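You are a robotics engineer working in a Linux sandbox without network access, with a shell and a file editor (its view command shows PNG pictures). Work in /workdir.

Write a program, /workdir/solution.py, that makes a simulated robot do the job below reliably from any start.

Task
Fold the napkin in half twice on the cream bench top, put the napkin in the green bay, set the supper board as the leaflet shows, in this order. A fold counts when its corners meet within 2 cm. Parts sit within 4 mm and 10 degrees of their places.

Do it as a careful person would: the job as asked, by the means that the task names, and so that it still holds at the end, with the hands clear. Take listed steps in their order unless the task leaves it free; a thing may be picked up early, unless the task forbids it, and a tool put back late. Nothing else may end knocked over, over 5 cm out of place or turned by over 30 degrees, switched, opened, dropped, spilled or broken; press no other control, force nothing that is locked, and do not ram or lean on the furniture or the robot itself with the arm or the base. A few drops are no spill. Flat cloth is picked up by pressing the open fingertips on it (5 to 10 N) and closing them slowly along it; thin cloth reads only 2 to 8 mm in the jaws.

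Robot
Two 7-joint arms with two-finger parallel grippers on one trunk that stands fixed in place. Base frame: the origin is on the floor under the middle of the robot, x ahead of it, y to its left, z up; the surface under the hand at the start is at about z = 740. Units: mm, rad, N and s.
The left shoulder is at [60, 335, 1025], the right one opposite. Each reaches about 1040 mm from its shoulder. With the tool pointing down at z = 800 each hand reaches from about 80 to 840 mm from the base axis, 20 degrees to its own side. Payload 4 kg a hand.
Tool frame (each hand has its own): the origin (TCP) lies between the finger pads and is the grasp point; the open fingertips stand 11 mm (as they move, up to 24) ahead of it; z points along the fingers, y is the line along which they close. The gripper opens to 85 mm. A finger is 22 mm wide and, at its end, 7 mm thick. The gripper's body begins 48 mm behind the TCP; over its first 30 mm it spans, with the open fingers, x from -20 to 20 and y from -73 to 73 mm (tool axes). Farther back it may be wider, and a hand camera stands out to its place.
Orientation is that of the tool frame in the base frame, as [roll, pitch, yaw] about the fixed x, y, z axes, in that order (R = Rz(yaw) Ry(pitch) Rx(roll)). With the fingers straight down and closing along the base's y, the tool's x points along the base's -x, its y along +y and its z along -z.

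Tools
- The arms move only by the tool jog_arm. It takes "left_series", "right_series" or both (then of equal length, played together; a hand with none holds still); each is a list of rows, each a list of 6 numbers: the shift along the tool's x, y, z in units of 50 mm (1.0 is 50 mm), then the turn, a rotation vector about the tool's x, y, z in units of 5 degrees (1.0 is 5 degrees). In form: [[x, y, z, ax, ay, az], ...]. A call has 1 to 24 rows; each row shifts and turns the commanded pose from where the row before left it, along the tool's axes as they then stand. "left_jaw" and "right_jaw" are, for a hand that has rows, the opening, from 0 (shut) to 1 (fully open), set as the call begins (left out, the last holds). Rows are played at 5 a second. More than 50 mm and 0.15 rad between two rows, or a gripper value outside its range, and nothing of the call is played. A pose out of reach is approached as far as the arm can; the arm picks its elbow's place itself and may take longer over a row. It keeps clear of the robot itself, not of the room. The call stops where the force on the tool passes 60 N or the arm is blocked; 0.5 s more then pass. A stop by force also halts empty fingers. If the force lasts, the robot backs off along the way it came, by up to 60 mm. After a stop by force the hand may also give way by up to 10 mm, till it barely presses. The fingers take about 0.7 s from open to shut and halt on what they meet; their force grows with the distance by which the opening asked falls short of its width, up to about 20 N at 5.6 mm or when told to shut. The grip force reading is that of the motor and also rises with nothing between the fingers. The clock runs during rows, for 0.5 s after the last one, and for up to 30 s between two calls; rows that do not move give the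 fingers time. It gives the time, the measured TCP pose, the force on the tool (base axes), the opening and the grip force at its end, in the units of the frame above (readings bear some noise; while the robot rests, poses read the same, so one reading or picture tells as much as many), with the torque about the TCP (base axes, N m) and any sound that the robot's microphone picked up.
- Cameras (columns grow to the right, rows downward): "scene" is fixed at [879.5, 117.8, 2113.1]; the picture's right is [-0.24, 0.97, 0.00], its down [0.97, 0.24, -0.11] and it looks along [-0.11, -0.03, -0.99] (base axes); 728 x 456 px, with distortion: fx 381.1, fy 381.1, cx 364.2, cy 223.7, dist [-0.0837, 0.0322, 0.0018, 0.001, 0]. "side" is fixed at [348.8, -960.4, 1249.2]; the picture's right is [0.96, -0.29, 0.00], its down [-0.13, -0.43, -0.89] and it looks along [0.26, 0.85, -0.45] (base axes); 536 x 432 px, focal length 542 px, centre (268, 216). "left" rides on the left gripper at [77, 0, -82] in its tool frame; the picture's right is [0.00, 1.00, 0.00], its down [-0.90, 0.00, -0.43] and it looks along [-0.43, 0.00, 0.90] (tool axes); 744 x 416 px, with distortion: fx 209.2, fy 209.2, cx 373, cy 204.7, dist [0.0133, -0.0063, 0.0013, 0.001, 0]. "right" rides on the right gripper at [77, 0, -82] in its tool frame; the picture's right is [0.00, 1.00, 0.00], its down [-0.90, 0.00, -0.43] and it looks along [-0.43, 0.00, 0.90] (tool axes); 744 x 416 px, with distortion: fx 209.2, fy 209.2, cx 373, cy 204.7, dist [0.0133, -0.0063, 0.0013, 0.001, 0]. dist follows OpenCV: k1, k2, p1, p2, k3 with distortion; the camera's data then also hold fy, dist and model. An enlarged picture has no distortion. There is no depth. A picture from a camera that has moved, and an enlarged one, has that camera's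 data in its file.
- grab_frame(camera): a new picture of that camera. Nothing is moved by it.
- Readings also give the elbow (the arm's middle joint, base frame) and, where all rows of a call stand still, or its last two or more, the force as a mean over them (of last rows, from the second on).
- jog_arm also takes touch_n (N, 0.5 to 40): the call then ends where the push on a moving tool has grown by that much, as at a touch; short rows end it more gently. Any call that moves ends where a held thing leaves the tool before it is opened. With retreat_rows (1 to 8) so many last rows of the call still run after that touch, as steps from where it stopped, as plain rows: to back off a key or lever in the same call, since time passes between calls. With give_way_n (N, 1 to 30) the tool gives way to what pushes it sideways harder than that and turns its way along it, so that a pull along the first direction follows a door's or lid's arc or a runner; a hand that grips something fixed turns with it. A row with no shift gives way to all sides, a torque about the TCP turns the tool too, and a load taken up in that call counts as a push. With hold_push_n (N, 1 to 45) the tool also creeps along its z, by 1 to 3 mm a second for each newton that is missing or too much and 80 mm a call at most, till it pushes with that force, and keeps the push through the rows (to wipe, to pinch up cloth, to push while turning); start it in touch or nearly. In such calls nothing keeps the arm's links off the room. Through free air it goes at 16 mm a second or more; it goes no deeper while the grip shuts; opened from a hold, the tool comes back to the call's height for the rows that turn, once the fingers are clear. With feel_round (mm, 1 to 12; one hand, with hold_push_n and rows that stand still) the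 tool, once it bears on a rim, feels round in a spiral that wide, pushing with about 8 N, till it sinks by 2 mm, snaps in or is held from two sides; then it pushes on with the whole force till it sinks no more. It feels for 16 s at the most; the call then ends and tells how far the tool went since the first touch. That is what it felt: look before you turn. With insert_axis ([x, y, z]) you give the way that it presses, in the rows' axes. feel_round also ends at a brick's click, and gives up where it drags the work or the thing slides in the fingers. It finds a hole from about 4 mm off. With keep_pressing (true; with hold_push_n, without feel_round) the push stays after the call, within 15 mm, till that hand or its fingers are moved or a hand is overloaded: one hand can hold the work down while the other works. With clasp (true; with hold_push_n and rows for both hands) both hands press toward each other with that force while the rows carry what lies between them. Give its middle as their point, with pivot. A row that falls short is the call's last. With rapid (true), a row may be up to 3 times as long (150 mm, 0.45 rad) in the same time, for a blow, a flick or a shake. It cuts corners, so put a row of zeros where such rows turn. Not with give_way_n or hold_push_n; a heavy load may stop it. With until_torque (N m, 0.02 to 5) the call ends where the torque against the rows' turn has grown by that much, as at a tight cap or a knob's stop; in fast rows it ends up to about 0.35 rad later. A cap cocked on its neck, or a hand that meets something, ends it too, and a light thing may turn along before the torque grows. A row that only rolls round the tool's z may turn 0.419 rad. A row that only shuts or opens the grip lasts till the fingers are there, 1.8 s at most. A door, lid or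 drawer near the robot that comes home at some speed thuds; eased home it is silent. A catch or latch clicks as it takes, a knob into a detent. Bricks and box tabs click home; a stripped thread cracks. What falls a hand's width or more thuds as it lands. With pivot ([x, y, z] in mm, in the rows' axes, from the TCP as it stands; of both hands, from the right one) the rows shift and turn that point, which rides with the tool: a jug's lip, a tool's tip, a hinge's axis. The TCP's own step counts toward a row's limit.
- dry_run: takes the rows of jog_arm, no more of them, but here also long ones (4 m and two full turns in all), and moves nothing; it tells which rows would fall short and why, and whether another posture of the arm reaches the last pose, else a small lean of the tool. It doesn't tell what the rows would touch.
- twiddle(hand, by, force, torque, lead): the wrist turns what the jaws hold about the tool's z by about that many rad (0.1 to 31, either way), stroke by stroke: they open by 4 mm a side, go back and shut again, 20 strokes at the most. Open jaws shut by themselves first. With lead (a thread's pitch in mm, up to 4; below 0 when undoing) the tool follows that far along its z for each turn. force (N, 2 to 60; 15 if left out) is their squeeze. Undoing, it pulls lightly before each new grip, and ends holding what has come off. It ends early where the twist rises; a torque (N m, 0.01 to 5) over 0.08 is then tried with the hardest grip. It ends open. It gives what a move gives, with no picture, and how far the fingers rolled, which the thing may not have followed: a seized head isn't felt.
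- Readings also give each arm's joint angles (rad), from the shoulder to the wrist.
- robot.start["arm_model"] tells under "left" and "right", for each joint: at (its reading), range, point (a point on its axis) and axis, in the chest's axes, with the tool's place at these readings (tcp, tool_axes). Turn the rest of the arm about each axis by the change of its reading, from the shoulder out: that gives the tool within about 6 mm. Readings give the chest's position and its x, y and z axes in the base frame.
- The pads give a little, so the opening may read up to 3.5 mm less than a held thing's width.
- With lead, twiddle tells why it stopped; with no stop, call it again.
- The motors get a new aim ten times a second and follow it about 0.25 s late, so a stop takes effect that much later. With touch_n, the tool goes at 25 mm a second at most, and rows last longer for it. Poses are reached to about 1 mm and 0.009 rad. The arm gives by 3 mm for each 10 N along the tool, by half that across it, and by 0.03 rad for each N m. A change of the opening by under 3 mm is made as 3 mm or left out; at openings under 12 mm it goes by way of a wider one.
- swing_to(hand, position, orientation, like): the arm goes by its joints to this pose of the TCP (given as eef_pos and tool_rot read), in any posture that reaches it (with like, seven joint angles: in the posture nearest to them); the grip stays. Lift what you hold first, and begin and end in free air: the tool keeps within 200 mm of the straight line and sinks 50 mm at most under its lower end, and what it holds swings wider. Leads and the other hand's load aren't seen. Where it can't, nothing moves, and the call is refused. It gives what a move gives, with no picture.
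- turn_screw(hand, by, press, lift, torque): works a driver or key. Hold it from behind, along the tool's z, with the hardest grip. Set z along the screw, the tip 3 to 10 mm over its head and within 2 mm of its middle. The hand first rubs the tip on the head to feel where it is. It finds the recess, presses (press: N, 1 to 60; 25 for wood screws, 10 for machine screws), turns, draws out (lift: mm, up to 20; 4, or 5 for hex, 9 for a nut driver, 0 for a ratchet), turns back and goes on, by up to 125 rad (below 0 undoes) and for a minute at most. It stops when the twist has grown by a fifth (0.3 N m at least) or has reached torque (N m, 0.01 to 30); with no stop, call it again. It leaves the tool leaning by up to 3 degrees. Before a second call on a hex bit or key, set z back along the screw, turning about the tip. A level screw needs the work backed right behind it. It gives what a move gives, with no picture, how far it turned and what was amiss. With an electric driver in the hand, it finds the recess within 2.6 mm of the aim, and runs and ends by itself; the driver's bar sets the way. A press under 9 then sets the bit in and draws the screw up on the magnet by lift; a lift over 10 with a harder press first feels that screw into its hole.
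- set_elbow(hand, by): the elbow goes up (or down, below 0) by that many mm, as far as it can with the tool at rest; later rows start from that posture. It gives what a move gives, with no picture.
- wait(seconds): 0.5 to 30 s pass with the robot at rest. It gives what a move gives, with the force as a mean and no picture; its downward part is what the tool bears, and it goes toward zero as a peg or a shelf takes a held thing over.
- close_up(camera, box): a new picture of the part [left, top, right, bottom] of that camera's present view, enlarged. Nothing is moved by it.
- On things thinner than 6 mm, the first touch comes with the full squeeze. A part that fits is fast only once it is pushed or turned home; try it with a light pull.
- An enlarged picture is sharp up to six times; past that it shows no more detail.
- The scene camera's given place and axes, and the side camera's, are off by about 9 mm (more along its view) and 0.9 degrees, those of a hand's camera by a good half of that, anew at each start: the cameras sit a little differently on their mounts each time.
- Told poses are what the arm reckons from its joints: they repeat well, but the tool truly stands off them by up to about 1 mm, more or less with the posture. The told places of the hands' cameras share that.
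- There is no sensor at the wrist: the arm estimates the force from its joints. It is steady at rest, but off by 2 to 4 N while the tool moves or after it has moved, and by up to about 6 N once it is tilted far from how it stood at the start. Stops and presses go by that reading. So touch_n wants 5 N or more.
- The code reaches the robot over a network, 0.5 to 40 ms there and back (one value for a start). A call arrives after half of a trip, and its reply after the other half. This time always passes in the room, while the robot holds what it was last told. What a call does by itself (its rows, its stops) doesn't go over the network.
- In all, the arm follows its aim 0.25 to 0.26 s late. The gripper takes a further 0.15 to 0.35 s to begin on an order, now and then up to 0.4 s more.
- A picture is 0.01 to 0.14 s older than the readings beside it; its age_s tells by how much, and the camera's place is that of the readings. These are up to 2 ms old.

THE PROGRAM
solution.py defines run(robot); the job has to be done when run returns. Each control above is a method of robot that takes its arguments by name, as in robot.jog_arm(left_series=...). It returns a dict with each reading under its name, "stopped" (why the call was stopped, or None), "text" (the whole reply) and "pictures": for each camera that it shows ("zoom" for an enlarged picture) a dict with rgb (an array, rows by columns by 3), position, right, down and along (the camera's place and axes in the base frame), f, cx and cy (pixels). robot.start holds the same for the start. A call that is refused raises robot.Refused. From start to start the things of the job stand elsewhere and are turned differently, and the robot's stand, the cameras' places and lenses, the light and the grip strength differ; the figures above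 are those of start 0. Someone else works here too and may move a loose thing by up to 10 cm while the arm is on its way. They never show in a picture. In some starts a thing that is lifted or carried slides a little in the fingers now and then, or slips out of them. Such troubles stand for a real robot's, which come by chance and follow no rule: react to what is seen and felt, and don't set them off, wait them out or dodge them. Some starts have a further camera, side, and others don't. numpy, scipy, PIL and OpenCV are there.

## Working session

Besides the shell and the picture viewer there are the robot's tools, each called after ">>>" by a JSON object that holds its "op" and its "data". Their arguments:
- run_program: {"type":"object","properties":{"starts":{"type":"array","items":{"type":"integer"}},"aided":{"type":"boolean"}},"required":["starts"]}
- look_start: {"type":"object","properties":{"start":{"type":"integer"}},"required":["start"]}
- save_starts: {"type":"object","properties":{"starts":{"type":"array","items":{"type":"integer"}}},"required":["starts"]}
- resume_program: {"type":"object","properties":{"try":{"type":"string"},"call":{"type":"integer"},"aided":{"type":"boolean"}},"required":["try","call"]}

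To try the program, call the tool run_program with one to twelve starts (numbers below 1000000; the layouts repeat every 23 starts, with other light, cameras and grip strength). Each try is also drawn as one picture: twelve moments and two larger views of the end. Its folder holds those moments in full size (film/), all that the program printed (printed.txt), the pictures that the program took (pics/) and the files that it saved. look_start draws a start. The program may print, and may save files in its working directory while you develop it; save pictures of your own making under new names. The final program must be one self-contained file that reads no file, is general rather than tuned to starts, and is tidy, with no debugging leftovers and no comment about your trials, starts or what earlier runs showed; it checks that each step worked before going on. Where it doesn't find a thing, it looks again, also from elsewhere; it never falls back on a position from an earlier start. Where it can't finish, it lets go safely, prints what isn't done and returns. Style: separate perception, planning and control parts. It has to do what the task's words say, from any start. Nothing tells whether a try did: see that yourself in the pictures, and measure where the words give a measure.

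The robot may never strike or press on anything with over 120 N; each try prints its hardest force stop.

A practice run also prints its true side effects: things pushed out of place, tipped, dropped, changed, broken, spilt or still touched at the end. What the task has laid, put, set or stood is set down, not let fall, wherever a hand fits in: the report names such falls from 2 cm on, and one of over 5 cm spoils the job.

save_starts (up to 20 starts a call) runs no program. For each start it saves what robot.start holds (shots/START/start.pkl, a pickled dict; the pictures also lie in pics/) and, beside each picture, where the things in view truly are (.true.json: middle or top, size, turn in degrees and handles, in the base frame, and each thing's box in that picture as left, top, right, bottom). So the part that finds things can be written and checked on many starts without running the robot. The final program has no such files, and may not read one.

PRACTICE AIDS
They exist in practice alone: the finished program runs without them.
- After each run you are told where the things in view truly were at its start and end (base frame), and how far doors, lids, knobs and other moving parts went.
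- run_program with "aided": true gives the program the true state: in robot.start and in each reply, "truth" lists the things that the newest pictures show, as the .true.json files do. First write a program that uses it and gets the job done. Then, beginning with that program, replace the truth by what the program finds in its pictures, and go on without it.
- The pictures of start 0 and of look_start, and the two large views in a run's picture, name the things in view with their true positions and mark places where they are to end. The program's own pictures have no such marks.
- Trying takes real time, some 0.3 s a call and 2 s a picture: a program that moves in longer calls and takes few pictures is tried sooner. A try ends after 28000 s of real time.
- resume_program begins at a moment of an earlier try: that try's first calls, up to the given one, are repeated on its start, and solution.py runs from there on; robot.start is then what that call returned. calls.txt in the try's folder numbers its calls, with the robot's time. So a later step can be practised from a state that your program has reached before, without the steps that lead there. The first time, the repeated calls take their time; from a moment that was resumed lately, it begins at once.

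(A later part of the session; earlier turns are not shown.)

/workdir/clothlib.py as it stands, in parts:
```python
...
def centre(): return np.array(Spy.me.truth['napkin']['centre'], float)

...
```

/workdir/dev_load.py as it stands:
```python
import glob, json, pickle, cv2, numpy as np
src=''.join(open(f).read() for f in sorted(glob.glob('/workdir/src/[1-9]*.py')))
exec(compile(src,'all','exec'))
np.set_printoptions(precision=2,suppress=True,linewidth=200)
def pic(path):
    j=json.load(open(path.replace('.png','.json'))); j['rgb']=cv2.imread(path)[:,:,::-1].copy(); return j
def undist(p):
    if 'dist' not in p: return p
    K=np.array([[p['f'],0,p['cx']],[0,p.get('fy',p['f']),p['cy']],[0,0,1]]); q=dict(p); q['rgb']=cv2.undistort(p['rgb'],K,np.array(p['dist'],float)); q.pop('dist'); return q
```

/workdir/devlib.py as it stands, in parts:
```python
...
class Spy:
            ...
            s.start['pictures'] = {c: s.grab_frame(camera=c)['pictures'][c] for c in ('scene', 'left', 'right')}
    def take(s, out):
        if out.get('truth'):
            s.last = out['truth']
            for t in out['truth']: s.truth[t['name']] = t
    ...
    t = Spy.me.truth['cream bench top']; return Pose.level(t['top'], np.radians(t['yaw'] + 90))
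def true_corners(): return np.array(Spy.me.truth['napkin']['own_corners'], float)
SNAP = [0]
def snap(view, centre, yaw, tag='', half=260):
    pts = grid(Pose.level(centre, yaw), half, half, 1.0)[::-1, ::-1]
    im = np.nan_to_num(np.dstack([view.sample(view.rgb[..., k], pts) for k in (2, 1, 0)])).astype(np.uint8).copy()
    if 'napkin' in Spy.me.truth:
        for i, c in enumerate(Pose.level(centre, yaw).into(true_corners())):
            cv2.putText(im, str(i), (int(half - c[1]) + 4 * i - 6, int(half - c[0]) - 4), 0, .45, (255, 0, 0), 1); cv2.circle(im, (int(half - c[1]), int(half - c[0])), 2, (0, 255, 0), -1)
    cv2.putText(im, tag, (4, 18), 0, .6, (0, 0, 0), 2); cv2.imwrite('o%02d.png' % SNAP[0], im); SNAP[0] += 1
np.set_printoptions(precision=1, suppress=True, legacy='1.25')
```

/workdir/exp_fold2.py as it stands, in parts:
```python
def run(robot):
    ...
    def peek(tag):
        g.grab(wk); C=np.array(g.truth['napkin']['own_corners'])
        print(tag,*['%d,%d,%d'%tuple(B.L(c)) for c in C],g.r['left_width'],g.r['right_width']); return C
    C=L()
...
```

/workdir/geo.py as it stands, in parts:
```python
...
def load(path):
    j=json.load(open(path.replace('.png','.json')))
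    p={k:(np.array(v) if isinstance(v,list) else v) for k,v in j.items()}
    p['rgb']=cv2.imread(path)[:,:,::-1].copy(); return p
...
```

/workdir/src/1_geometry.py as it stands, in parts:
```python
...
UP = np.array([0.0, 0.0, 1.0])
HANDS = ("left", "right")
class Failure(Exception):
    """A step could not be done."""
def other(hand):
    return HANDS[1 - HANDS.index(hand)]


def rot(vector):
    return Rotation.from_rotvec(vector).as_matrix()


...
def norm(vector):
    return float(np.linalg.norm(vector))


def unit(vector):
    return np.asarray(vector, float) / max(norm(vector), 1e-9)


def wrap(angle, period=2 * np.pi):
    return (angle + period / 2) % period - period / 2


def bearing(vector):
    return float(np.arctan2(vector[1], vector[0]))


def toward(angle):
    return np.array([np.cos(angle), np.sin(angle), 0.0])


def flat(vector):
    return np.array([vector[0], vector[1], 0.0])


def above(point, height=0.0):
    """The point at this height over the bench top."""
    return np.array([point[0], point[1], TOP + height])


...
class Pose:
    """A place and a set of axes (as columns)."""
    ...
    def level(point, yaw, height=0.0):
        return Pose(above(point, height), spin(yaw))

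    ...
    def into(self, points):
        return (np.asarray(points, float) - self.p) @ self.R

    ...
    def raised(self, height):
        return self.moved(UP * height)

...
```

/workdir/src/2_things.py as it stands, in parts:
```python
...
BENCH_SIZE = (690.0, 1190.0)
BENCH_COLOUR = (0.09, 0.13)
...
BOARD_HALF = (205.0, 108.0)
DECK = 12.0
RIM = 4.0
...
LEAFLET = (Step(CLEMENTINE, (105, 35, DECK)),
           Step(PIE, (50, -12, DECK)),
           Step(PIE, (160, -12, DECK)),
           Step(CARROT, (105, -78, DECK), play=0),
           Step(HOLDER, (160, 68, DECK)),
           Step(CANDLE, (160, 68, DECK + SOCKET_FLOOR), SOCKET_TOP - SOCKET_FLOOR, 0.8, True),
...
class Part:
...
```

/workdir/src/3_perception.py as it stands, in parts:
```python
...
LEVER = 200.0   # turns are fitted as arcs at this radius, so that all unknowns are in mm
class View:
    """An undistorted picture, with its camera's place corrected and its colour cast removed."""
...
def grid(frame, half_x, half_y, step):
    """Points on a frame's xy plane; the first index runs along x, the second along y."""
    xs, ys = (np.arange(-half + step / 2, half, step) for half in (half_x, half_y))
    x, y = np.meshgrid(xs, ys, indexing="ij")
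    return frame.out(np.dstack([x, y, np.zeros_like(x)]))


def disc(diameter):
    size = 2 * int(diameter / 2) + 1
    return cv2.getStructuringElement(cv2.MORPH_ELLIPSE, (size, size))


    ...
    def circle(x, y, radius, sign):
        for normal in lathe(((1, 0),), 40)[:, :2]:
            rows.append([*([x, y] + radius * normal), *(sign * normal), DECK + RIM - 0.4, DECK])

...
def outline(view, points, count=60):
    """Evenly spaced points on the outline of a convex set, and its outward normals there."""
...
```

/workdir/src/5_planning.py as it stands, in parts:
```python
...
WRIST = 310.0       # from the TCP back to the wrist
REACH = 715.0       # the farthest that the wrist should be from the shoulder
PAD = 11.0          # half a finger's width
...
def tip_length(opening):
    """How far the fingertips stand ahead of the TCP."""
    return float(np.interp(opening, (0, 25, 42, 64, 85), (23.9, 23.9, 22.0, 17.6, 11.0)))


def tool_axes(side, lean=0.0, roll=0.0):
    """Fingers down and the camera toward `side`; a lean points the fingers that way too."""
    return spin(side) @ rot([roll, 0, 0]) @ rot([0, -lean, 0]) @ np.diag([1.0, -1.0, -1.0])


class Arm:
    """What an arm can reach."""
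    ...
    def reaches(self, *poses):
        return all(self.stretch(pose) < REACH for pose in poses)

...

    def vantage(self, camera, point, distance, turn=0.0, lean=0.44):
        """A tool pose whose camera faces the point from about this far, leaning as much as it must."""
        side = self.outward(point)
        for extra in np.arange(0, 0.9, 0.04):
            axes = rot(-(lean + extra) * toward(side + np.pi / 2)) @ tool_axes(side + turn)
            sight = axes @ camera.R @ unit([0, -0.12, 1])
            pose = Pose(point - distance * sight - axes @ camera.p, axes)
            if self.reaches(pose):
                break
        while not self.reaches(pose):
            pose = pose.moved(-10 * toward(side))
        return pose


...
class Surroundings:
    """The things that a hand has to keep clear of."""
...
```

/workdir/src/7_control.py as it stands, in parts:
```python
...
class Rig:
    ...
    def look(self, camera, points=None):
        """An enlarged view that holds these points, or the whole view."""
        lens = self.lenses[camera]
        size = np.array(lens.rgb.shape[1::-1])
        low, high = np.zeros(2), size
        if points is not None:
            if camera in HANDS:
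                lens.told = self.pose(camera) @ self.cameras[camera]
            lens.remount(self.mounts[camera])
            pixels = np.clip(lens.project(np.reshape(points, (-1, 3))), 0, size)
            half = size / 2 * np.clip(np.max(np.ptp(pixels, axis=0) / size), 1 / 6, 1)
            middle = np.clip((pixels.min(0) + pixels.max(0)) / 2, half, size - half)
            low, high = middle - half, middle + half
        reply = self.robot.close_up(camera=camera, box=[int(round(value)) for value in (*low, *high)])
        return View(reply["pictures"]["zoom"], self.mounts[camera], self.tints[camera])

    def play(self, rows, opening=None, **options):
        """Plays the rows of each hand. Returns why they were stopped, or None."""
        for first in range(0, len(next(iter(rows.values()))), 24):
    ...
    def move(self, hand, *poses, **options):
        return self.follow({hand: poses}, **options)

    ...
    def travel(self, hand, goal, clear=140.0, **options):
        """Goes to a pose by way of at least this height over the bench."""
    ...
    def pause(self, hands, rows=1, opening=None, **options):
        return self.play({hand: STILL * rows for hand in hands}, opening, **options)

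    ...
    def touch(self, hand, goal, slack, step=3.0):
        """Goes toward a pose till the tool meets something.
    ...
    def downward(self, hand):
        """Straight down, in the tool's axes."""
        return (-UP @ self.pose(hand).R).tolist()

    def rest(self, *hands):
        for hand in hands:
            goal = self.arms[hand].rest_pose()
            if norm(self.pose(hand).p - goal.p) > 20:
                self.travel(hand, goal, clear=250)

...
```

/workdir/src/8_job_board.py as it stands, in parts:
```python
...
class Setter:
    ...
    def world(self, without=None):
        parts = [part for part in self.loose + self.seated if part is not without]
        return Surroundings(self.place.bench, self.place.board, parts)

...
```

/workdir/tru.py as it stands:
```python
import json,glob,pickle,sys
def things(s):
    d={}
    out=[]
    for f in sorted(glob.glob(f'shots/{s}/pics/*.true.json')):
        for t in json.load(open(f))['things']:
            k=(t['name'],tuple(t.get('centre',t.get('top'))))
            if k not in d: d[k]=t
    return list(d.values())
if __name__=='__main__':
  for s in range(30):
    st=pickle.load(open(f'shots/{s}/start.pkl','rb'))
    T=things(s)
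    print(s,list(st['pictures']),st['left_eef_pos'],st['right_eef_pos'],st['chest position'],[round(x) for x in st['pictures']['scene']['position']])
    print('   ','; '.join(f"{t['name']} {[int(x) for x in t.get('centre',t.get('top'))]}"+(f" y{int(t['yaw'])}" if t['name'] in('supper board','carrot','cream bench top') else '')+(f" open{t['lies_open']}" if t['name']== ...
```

```bash
cd /workdir && cat src/2_things.py | sed -n 1,30p; cat > src/4_perception_cloth.py <<'E'
# ---------------------------------------------------------------- the napkin

@dataclass
class Tip:
    """A point of the napkin's outline. `lattice` tells how much it looks like a true corner."""
    p: np.ndarray
    outward: float
    angle: float
    lattice: float


class Cloth:
    """The napkin as it shows from above: its outline, and the white lines on it."""
    STEP = 1.5

    def __init__(self, view, frame, half):
        self.frame, self.half = frame, half
        points = grid(frame, half, half, self.STEP)
        red, yellow = view.sample(view.red, points), view.sample(view.yellow, points)
        mask = ((red > 0.5) & (yellow < 0.3) | (red > 0.33) & (yellow < 0.06)).astype(np.uint8)
        mask = cv2.morphologyEx(cv2.morphologyEx(mask, cv2.MORPH_CLOSE, disc(9)), cv2.MORPH_OPEN, disc(3))
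        contours = cv2.findContours(mask, cv2.RETR_EXTERNAL, cv2.CHAIN_APPROX_NONE)[0]
        contour = max(contours, key=cv2.contourArea, default=np.zeros((1, 1, 2), np.int32))
        self.mask = cv2.drawContours(np.zeros_like(mask), [contour], 0, 1, -1)
        self.share = self.mask.sum() * (self.STEP / SIDE) ** 2
        if self.share < 0.06:
            raise Failure("the napkin does not show")
        unseen = np.pad(np.isnan(red), 1, constant_values=True)
        self.whole = not np.any(unseen & (cv2.dilate(np.pad(self.mask, 1), disc(5)) > 0))
        self.middle = points[self.mask > 0].mean(0)
        self.white = np.nan_to_num(1 - red / np.percentile(red[self.mask > 0], 65))
        self.outline = self.even(points[contour[:, 0, 1], contour[:, 0, 0]])

    @staticmethod
    def even(points, pitch=2.0):
        """A closed line, smoothed and counterclockwise, with its points evenly spaced."""
        points = sum(np.roll(points, shift, 0) for shift in (-1, 0, 1)) / 3
        if np.cross(points - points[0], np.roll(points, -1, 0) - points[0])[:, 2].sum() < 0:
            points = points[::-1]
        points = np.vstack([points, points[:1]])
        along = np.r_[0, np.cumsum(np.linalg.norm(np.diff(points, axis=0), axis=1))]
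        return np.column_stack([np.interp(np.arange(0, along[-1], pitch), along, axis) for axis in points.T])

    def sample(self, image, points):
        """One of its images at a two-dimensional array of points."""
        cells = ((self.frame.into(points)[..., :2] + self.half) / self.STEP - 0.5).astype(np.float32)
        return cv2.remap(image.astype(np.float32), cells[..., 1], cells[..., 0], cv2.INTER_LINEAR)

    def depth(self, point, outward):
        """How far the napkin goes back from a point."""
        return float(np.max((point - self.outline) @ toward(outward)))

    def line_strength(self, corner, edge, across):
        """How plainly a white line runs along an edge, a cell away from it."""
        along = np.linspace(6, 62, 20)
        offsets = np.array([(near, near + slant) for near in np.arange(31, 45, 1.5) for slant in np.arange(-9, 10, 3)])
        away = offsets[:, :1] + (offsets[:, 1:] - offsets[:, :1]) * along / 62
        points = corner + along[:, None] * edge + away[..., None] * across
        line = self.sample(self.white, points) - self.sample(self.white, points - 9 * across)
        return float(np.percentile(line, 30, axis=1).max())

    def tips(self):
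        """The outline's sharp points, the likeliest true corner first."""
        line = self.outline
        ahead, behind = (np.roll(line, -24 * sign, 0) - np.roll(line, -4 * sign, 0) for sign in (1, -1))
        angles = np.arctan2(np.cross(ahead, behind)[:, 2], (ahead * behind).sum(1)) % (2 * np.pi)
        bulge = np.cross(np.roll(line, -9, 0) - line, np.roll(line, 9, 0) - line)[:, 2] / -np.linalg.norm(
            np.roll(line, -9, 0) - np.roll(line, 9, 0), axis=1)
        tips = []
        for index in np.argsort(bulge):
            if bulge[index] > -4.5:
                break
            if angles[index] < 2.4 and all(norm(line[index] - tip.p) > 35 for tip in tips):
                first, second = unit(ahead[index]), unit(behind[index])
                outward = bearing(first) + angles[index] / 2 + np.pi
                point = line[index] + 3 * toward(outward)
                lattice = min(self.line_strength(point, first, second), self.line_strength(point, second, first))
                tips.append(Tip(point, wrap(outward), angles[index], lattice))
        return sorted(tips, key=lambda tip: -tip.lattice)


E
grep -q "^SIDE" src/2_things.py || sed -i 's/^DECK = 12.0/SIDE = 312.0        # of the napkin\nDECK = 12.0/' src/2_things.py
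cat > t20.py <<'E'
from dev_load import *
import sys
items=[]
for d in sorted(glob.glob('runs/0[0-2]*')):
    js=sorted(glob.glob(d+'/o*.json')); zs=sorted(glob.glob(d+'/pics/*_zoom.png'))
    if not js or len(js)!=len(zs): continue
    items+=list(zip(js,zs))
print(len(items))
out=[]; rows=[]
for j,z in items:
    n=json.load(open(j)); C=np.array(n['own_corners'],float); p=pic(z)
    v=View(p,np.zeros(6),(0,0)); m=np.median(v.red),np.median(v.yellow)
    v=View(p,np.zeros(6),np.array(m)-BENCH_COLOUR) if abs(m[0]-BENCH_COLOUR[0])<.15 else v
    try: c=Cloth(v,Pose.level(n['centre'],0,2),300)
    except Failure: continue
    tips=c.tips(); pts=grid(c.frame,300,300,1.5)
    im=np.nan_to_num(np.dstack([v.sample(v.rgb[...,k],pts) for k in (2,1,0)])).astype(np.uint8).copy()
    f=lambda P:tuple(int(x) for x in ((c.frame.into(P)[:2]+300)/1.5)[::-1])
    for q in c.outline[::2]: im[f(q)[::-1]]=(0,255,0)
    for q in C: cv2.circle(im,f(q),3,(255,0,0),-1)
    for t in tips:
        e=np.linalg.norm(C[:,:2]-t.p[:2],axis=1).min(); rows.append((e,t.lattice,np.degrees(t.angle),n['lies_open']))
        cv2.line(im,f(t.p),f(t.p+25*toward(t.outward)),(0,255,255),2); cv2.putText(im,'%d'%(100*t.lattice),f(t.p+35*toward(t.outward)),0,.6,(0,0,0),2)
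    cv2.putText(im,j[5:-5]+' %.2f/%.2f'%(c.share,n['lies_open']),(2,14),0,.5,(0,0,0),2)
    if n['lies_open']>.3 and j[5:8] in('009','010','011','012','013','024'): out.append(cv2.resize(im[20:380,20:380],(250,250),interpolation=cv2.INTER_AREA))
rows=np.array(rows); 
for nm,k in(('true',rows[:,0]<18),('false',rows[:,0]>=18)): print(nm,k.sum(),np.percentile(rows[k,1],[5,10,25,50,75,90,95,99]))
print(len(out)); out=out[int(sys.argv[1])::int(sys.argv[2])][:30]
while len(out)%6: out.append(out[0]*0)
cv2.imwrite('v/m.png',np.vstack([np.hstack(out[i:i+6]) for i in range(0,len(out),6)]))
E
python3 t20.py 0 4
```

```text
# ======================================================================================
# Knowledge of the things
# ======================================================================================

BENCH_SIZE = (690.0, 1190.0)
BENCH_COLOUR = (0.09, 0.13)

# The board's x runs from the bay to the seats, its y away from the carrot's slot.
BOARD_HALF = (205.0, 108.0)
DECK = 12.0
RIM = 4.0
BAY_MIDDLE = (-100.0, 0.0, DECK)
BAY_HALF = 96.5
BAY_WALL = 26.0
SEAT_RINGS = ((50, 68, 24.3), (160, 68, 23.3), (105, 35, 16.8), (50, -12, 23.3), (160, -12, 23.3))
SLOT = (105, -78, 60.0, 15.5)
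SOCKET_FLOOR = 18.0
SOCKET_TOP = 34.0


@dataclass(frozen=True, eq=False)
class Kind:
    """A sort of loose part. Its frame stands on the surface under it, with z up."""
    name: str
    colour: str
    pieces: tuple               # convex sets of points whose outlines show; the first has the colour
    radius: float
    height: float
    grip_width: float = 0.0
    grip_height: float = 0.0    # how far down the fingertips go
167
true 398 [-0.02  0.01  0.17  0.58  0.68  0.73  0.76  0.82]
false 322 [-0.08 -0.04 -0.02  0.02  0.14  0.28  0.53  0.67]
156
```

View /workdir/v/m.png

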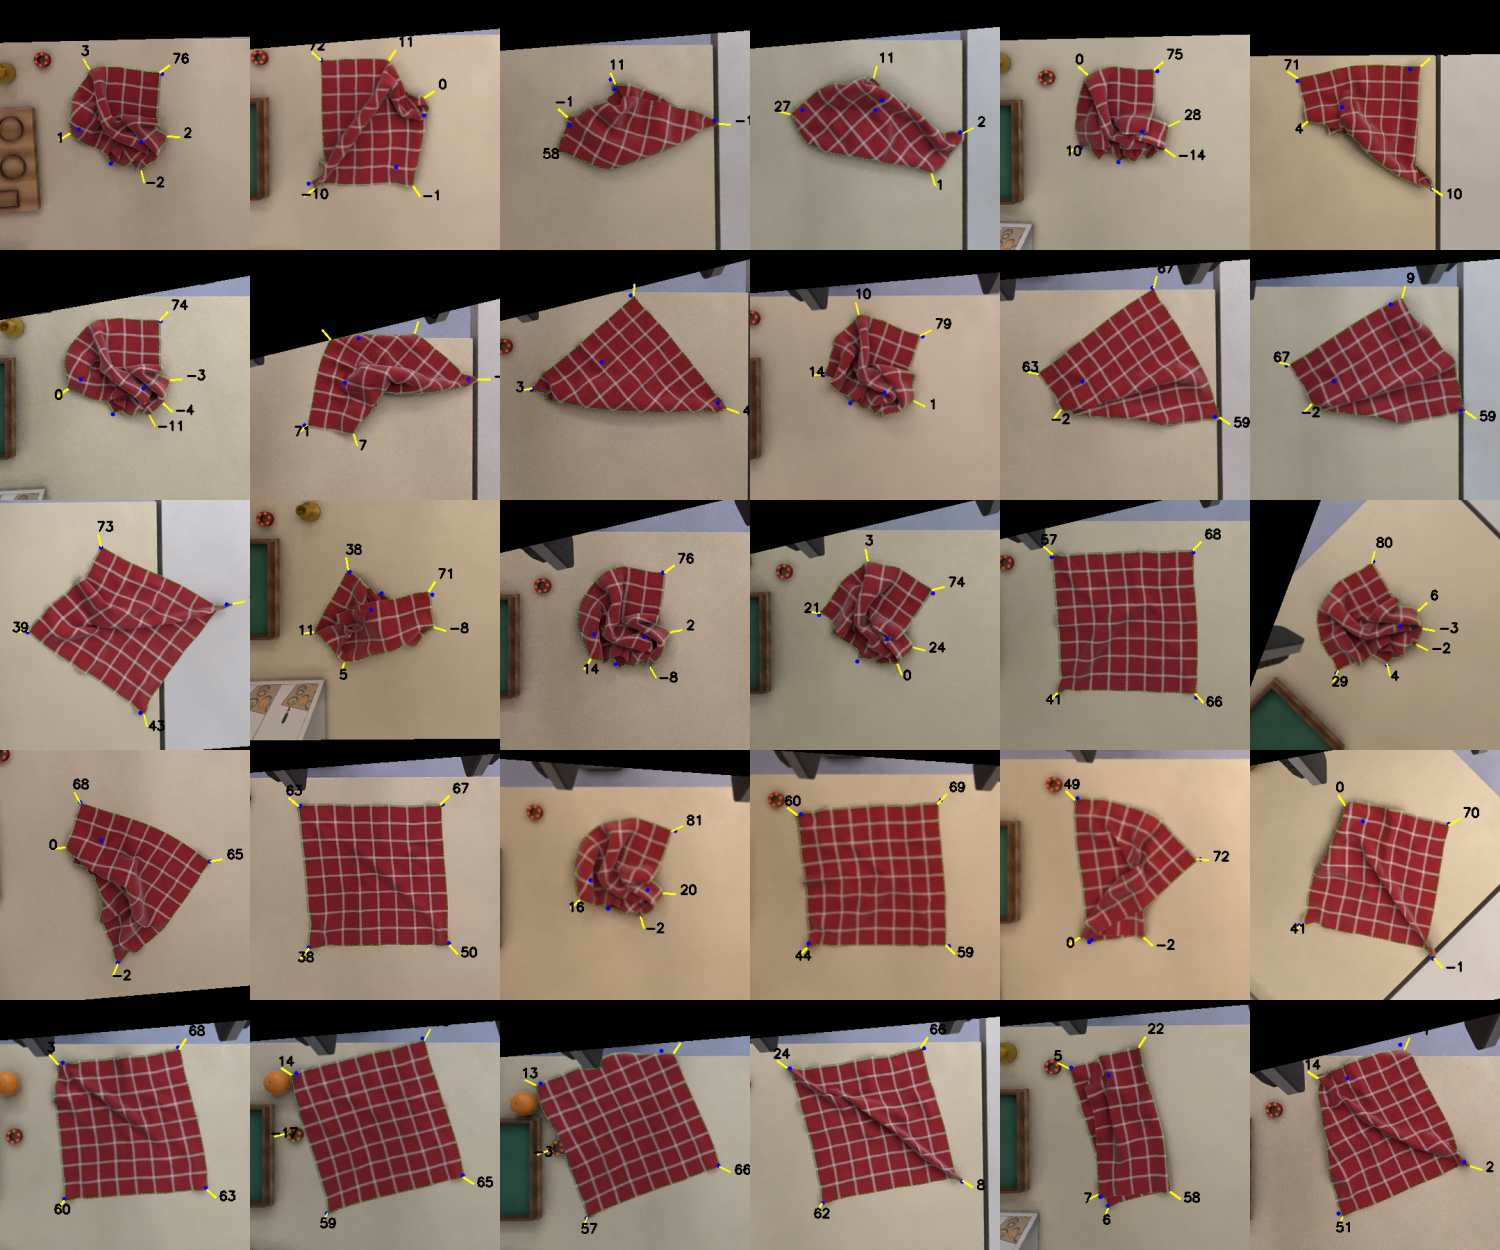

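```bash
cd /workdir
python3 - <<'E'
import re
s=open('src/4_perception_cloth.py').read()
s=s.replace('''    def tips(self):''','''    def white_line(self, frame, x):
        """The y of the white line that runs nearest to a frame's x axis, about this x."""
        offsets = np.arange(-17, 17.1, 0.5)
        points = grid(frame, 20, 20, 2)[:, :1] - 19 * -frame.R[:, 1] + x * frame.R[:, 0] + offsets[:, None] * frame.R[:, 1]
        profile = self.sample(self.white, points).mean(0)
        weights = np.maximum(profile - 0.6 * profile.max(), 0)
        return float(weights @ offsets / weights.sum()) if profile.max() > 0.25 else 0.0

    def box(self):
        """The rectangle that fits the outline: its frame, with x along the shorter side, and half sizes."""
        middle, sides, degrees = cv2.minAreaRect(self.outline[:, :2].astype(np.float32))

        def misses(values):
            local = np.abs(Pose.level(values[:2], values[2] / LEVER).into(self.outline)[:, :2])
            return (local - values[3:]).max(1)

        start = [*middle, np.radians(degrees) * LEVER, *np.divide(sides, 2)]
        x, y, turn, *half = least_squares(misses, start, loss="cauchy", f_scale=3.0).x
        frame = Pose.level((x, y), turn / LEVER + np.pi / 2 * (half[0] > half[1]))
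        return frame, np.sort(half)

    def tips(self):''')
open('src/4_perception_cloth.py','w').write(s)

s=open('src/5_planning.py').read()
s=s.replace('def vantage(self, camera, point, distance, turn=0.0, lean=0.44):','def vantage(self, camera, point, distance, turn=0.0, lean=0.44, aim=0.12):').replace('unit([0, -0.12, 1])','unit([0, -aim, 1])')
open('src/5_planning.py','w').write(s)

s=open('src/7_control.py').read()
s=s.replace('''            low, high = middle - half, middle + half
        reply = self.robot.close_up(camera=camera, box=[int(round(value)) for value in (*low, *high)])
''','''            low, high = middle - half, middle + half
        return self.enlarge(camera, (*low, *high))

    def enlarge(self, camera, box):
        reply = self.robot.close_up(camera=camera, box=[int(round(value)) for value in box])
''')
s=s.rstrip('\n')+'''

    def view_past_fingers(self, hand, point, distance):
        """Takes the hand's camera over a point and returns the part of its view that the fingers leave free."""
        self.travel(hand, self.arms[hand].vantage(self.cameras[hand], point, distance, lean=0.15, aim=0.3))
        self.pause([hand])
        lens = self.lenses[hand]
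        bottom = lens.centre[1] + 0.16 * lens.f
        half = bottom / 2 * lens.rgb.shape[1] / lens.rgb.shape[0]
        return self.enlarge(hand, (lens.centre[0] - half, 0, lens.centre[0] + half, bottom))

    def press(self, hand, pose, opening, push):
        """Brings the fingertips down on cloth, to about a pose. Returns the options that keep up the push."""
        self.travel(hand, pose.raised(60), opening=opening)
        self.move(hand, pose.raised(22), step=25)
        self.touch(hand, pose.raised(-10), 22)
        hold = dict(hold_push_n=push, insert_axis=self.downward(hand))
        self.pause([hand], 2, **hold)
        return hold

    def stroke(self, hand, poses, opening, push):
        """Presses on cloth at the first pose, takes it along through the others and lifts off."""
        self.press(hand, poses[0], opening, push)
        height = self.pose(hand).p[2] - poses[0].p[2]
        self.move(hand, *(pose.raised(height) for pose in poses[1:]), step=21, turn=0.12, hold_push_n=push)
        DBG("  stroke", round(height, 1), self.pose(hand).p - poses[-1].p, self.reading[hand + "_ft_force"], self.reading["stopped"])
        self.move(hand, self.pose(hand).raised(70))

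    def pinch(self, hand, pose, opening, closed, push):
        """Gathers cloth into a pleat between the fingers. Returns the width that they hold."""
        hold = self.press(hand, pose, opening, push)
        self.pause([hand], 2, closed, **hold)
        self.move(hand, self.pose(hand).raised(6), step=6)
        DBG("  pinch", hand, self.width(hand), "lean", round(np.degrees(np.arccos(-pose.R[2, 2]))))
        return self.width(hand)


'''
open('src/7_control.py','w').write(s)
E
cat > src/6_planning_cloth.py <<'E'
# ---------------------------------------------------------------- the napkin

DIAGONAL = SIDE * np.sqrt(2)
STROKE_OPENING = 12.0
STEEPEST = 0.85     # the greatest lean at which fingertips are put on cloth


def fingertips(point, axes, opening=0.0):
    """The tool's pose that puts the lowest part of its fingertips at a point."""
    low = np.clip(-axes[2, :2] / 0.05, -1, 1) * (0.9 * PAD, 5)
    return Pose(point - axes @ [*low, tip_length(opening)], axes)


def tilted(axes, side, lean):
    return rot(-lean * toward(side + np.pi / 2)) @ axes


class Room:
    """Where on the bench top there is room for the napkin."""

    def __init__(self, world):
        self.world, self.bench = world, world.bench

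    def inside(self, points):
        """How far points lie within the bench's edges."""
        return (np.divide(BENCH_SIZE, 2) - np.abs(self.bench.into(points)[..., :2])).min(-1)

    def clear(self, points):
        """How far points lie from the parts, the board and the leaflet that stands behind it."""
        columns, board = self.world.columns, self.world.board
        parts = (np.linalg.norm(points[..., None, :2] - columns[:, :2], axis=-1) - columns[:, 2]).min(-1)
        beside = (np.abs(board.into(points)[..., :2]) - BOARD_HALF).max(-1)
        local = (points - board.p) @ self.bench.R
        leaflet = np.maximum(BOARD_HALF[1] + 40 - local[..., 0], np.abs(local[..., 1]) - BOARD_HALF[0] - 60)
        return np.minimum(parts, np.minimum(beside + 15, leaflet))


def stroke_poses(arm, points, turns):
    """Tool poses for a stroke through points that turns the cloth by these angles."""
    far = max(points, key=lambda point: norm(point - arm.shoulder))
    side = arm.outward(far)
    axes = [tool_axes(side + turn - (turns.max() + turns.min()) / 2) for turn in turns]
    for lean in np.arange(0, STEEPEST + 0.1, 0.04):
        poses = [fingertips(point, tilted(each, side, lean), STROKE_OPENING) for point, each in zip(points, axes)]
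        if arm.reaches(*poses):
            break
    return poses


def plan_pull(arm, room, cloth, tip, wanted):
    """The stroke on a tip that draws the napkin out farthest, up to the wanted length.

    The napkin is taken to follow like a trailer. Returns the length gained and the tool's poses.
    """
    start = above(tip.p - 27 * toward(tip.outward))
    offsets, bends, breaks = (each.ravel() for each in np.meshgrid(
        np.radians(np.arange(-90, 91, 10)), np.linspace(-0.008, 0.008, 17), (0, 8, 16)))
    points, axles = np.tile(start, (len(bends), 1)), np.tile(above(cloth.middle), (len(bends), 1))
    length = np.full(len(bends), norm(start - axles[0]))
    first, heading = bearing(start - axles[0]), tip.outward + offsets
    width = np.abs((cloth.outline - cloth.middle) @ toward(first + np.pi / 2)).max()
    tail = cloth.depth(cloth.middle, first)
    gain, alive = np.zeros(len(bends)), np.ones(len(bends), bool)
    trace, best, slack = [(points, np.zeros(len(bends)))], (0.0, 0.0, 0, 0), None
    for index in range(1, 33):
        heading = heading + 20 * bends * (index > breaks)
        points = points + min(20.0, wanted / 2) * np.c_[np.cos(heading), np.sin(heading), 0 * heading]
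        reach = np.linalg.norm(points - axles, axis=1)
        ahead = (points - axles) / reach[:, None]
        alive &= reach > length - 25
        more = np.maximum(reach - length, 0)
        gain, length = gain + more, np.minimum(length + 0.4 * more, np.maximum(length, DIAGONAL / 2 - 27))
        axles = points - ahead * np.minimum(reach, length)[:, None]
        aside = np.cross(UP, ahead) * np.minimum(width + 0.15 * gain, max(width, 190))[:, None]
        body = np.stack([axles + aside, axles - aside, axles - ahead * tail, points + 27 * ahead], 1)
        margins = np.minimum(room.clear(body) - 15, room.inside(body) + 25)
        slack = np.minimum(margins[len(bends) // 2], 0) if slack is None else slack
        alive &= ((margins > slack - 5).all(1) & (room.inside(points) > 22)
                  & (np.linalg.norm((points - arm.shoulder)[:, :2], axis=1) < REACH + 215))
        turns = trace[-1][1] + wrap(np.arctan2(ahead[:, 1], ahead[:, 0]) - first - trace[-1][1])
        trace.append((points, turns))
        scores = np.where(alive & (np.abs(turns) < 2.7),
                          np.minimum(gain, wanted) - 2 * index - 12 * np.abs(offsets) - 500 * np.abs(bends), -1)
        choice = int(scores.argmax())
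        best = max(best, (scores[choice], gain[choice], choice, index))
    _, gained, choice, count = best
    points, turns = (np.array([step[k][choice] for step in trace[:count + 1]]) for k in (0, 1))
    DBG("  pull", round(wanted), round(gained), room.bench.into(points[np.linspace(0, count, 5).astype(int)])[:, :2].round().tolist(), round(np.degrees(turns[-1])))
    return gained, stroke_poses(arm, points, turns)


def least_lean(arm, points, sides, opening=0.0):
    """How much the tool must lean toward `sides` to put its fingertips at points; arrays broadcast."""
    leans = np.arange(0, 1.25, 0.025)
    offset = (points - arm.shoulder)[..., None, :]
    length = WRIST + tip_length(opening)
    stretch = np.sqrt((offset[..., 0] - length * np.sin(leans) * np.cos(sides)[..., None]) ** 2
                      + (offset[..., 1] - length * np.sin(leans) * np.sin(sides)[..., None]) ** 2
                      + (offset[..., 2] + length * np.cos(leans)) ** 2)
    return np.where(stretch < REACH - 3, leans, np.inf).min(-1)


def held_pose(arm, held, point, axes):
    """The tool's pose with what it holds at a point, leaning away from the shoulder as it must."""
    for extra in np.arange(0, 1.1, 0.02):
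        leaning = tilted(axes, arm.outward(point), extra)
        pose = Pose(point - leaning @ held, leaning)
        if arm.reaches(pose):
            break
    return pose


E
cat > src/9_job_cloth.py <<'E'
class Folder:
    """Spreads the napkin, folds it twice and lays it in the bay."""

    def __init__(self, place, world):
        self.place, self.rig, self.room = place, place.rig, Room(world)
        self.rig.rest(*HANDS)
        self.middle = Cloth(self.rig.look("scene"), place.bench, 620).middle
        self.hand = min(HANDS, key=lambda hand: norm(self.middle - self.rig.arms[hand].shoulder))
        self.arm = self.rig.arms[self.hand]

    def look(self):
        """The whole napkin, seen from above."""
        self.rig.rest(other(self.hand))
        for distance in (540, 560, 640):
            view = self.rig.view_past_fingers(self.hand, self.middle, distance)
            cloth = Cloth(view, Pose.level(self.middle, self.place.bench.yaw, 2), 380)
            self.middle = (cloth.outline.min(0) + cloth.outline.max(0)) / 2
            DBG(SNAPC(view, cloth, self.place.bench))
            if cloth.whole:
                break
        return cloth

    def pull(self, cloth, tip, wanted):
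        gained, poses = plan_pull(self.arm, self.room, cloth, tip, wanted)
        if gained > 5:
            self.rig.stroke(self.hand, poses, STROKE_OPENING, 6)
            end = poses[-1].out([0, 0, 24])
            self.middle = above(end + unit(self.middle - end) * min(norm(self.middle - end), 190))
        return gained

E
cat >> devlib.py <<'E'
def SNAPC(view, c, bench, half=330):
    fr = Pose.level(bench.out([-70, 330, 0]), bench.yaw, 2) if bench.into(c.middle)[1] > 60 else Pose.level(c.middle, bench.yaw, 2)
    pts = grid(fr, half, half, 1.5)[::-1, ::-1]
    im = np.nan_to_num(np.dstack([view.sample(view.rgb[..., k], pts) for k in (2, 1, 0)])).astype(np.uint8).copy()
    f = lambda P: tuple(int(x) for x in ((half - fr.into(P)[:2]) / 1.5)[::-1])
    tips = c.tips(); s = ''
    for t in tips:
        cv2.line(im, f(t.p), f(t.p + 20 * toward(t.outward)), (0, 255, 255), 2); cv2.putText(im, '%d' % (100 * t.lattice), f(t.p + 30 * toward(t.outward)), 0, .6, (0, 0, 0), 2)
    if 'napkin' in Spy.me.truth:
        C = true_corners()
        for i, q in enumerate(C): cv2.circle(im, f(q), 3, (0, 255, 0), -1); cv2.putText(im, str(i), f(q), 0, .6, (255, 0, 0), 2)
        s = ' '.join('%d,%d,%d' % tuple(q) for q in bench.into(C)) + ' ' + ' '.join(f'{i}{j}:{norm(C[i] - C[j]):.0f}' for i in range(4) for j in range(i) if norm(C[i] - C[j]) < 80)
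    cv2.imwrite('o%02d.png' % SNAP[0], im); SNAP[0] += 1
    fr, hf = c.box()
    return 'o%02d t%d n%d %.2f %s box %.0f %.0f | %s' % (SNAP[0] - 1, Spy.me.time, Spy.me.n, c.share, '' if c.whole else 'CUT', *(2 * hf), s)
E
python3 - <<'E'
s=open('/workdir/devlib.py').read()
s=s.replace("    def take(s, out):\n","    def take(s, out):\n        s.time = out.get('time', getattr(s, 'time', 0))\n")
open('/workdir/devlib.py','w').write(s)
E
cat > t21.py <<'E'
from dev_load import *
import sys
from tru import things
def DBG(*a): print(*a)
import dev_load; dev_load.DBG=DBG
for s in map(int,sys.argv[1:]):
    st=pickle.load(open(f'shots/{s}/start.pkl','rb')); T=things(s); g=lambda n:[t for t in T if t['name']==n]
    b=g('cream bench top')[0]; bench=Pose.level(b['top'],np.radians(b['yaw']+90))
    bd=g('supper board')[0]; board=Pose.level(bd['centre'],np.radians(bd['yaw']))
    parts=[Part(k,Pose.level(t['centre'],np.radians(t.get('yaw',0)))) for k in {s.kind for s in LEAFLET} for t in g(k.name)]
    room=Room(Surroundings(bench,board,parts))
    v=View(undist(st['pictures']['scene']),np.zeros(6),(0,0))
    try: c=Cloth(v,bench,620)
    except Failure: print(s,'unseen'); continue
    n=g('napkin')[0]; C=np.array(n['own_corners']); sh=flat(np.array(n['centre'])-c.middle); c.middle=c.middle+sh; c.outline=c.outline+sh
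    arms={h:Arm(st['arm_model'][h],np.array(st['chest position'])) for h in HANDS}
    arm=min(arms.values(),key=lambda a:norm(a.shoulder-c.middle))
    print(s,round(c.share,2),end=' '); plan_pull(arm,room,c,Tip(C[3],bearing(C[3]-c.middle),1.57,.7),400)
E
python3 t21.py 0 1 2 3 5 6 7 10 13 18 19 20 21 22
```

```text
0 0.33   pull 400 317 [[-207.0, 362.0], [-164.0, 491.0], [-19.0, 544.0], [97.0, 472.0], [115.0, 319.0]] -149
1 0.33   pull 400 403 [[-224.0, 346.0], [-152.0, 463.0], [-8.0, 527.0], [128.0, 502.0], [240.0, 391.0]] -150
2 0.23   pull 400 351 [[-278.0, 320.0], [-236.0, 431.0], [-130.0, 520.0], [-13.0, 541.0], [117.0, 494.0]] -133
3 0.34   pull 400 358 [[-303.0, 310.0], [-245.0, 436.0], [-129.0, 511.0], [9.0, 514.0], [140.0, 428.0]] -154Traceback (most recent call last):
  File "/workdir/t21.py", line 9, in <module>
    bd=g('supper board')[0]; board=Pose.level(bd['centre'],np.radians(bd['yaw']))
       ~~~~~~~~~~~~~~~~~^^^
IndexError: list index out of range
```

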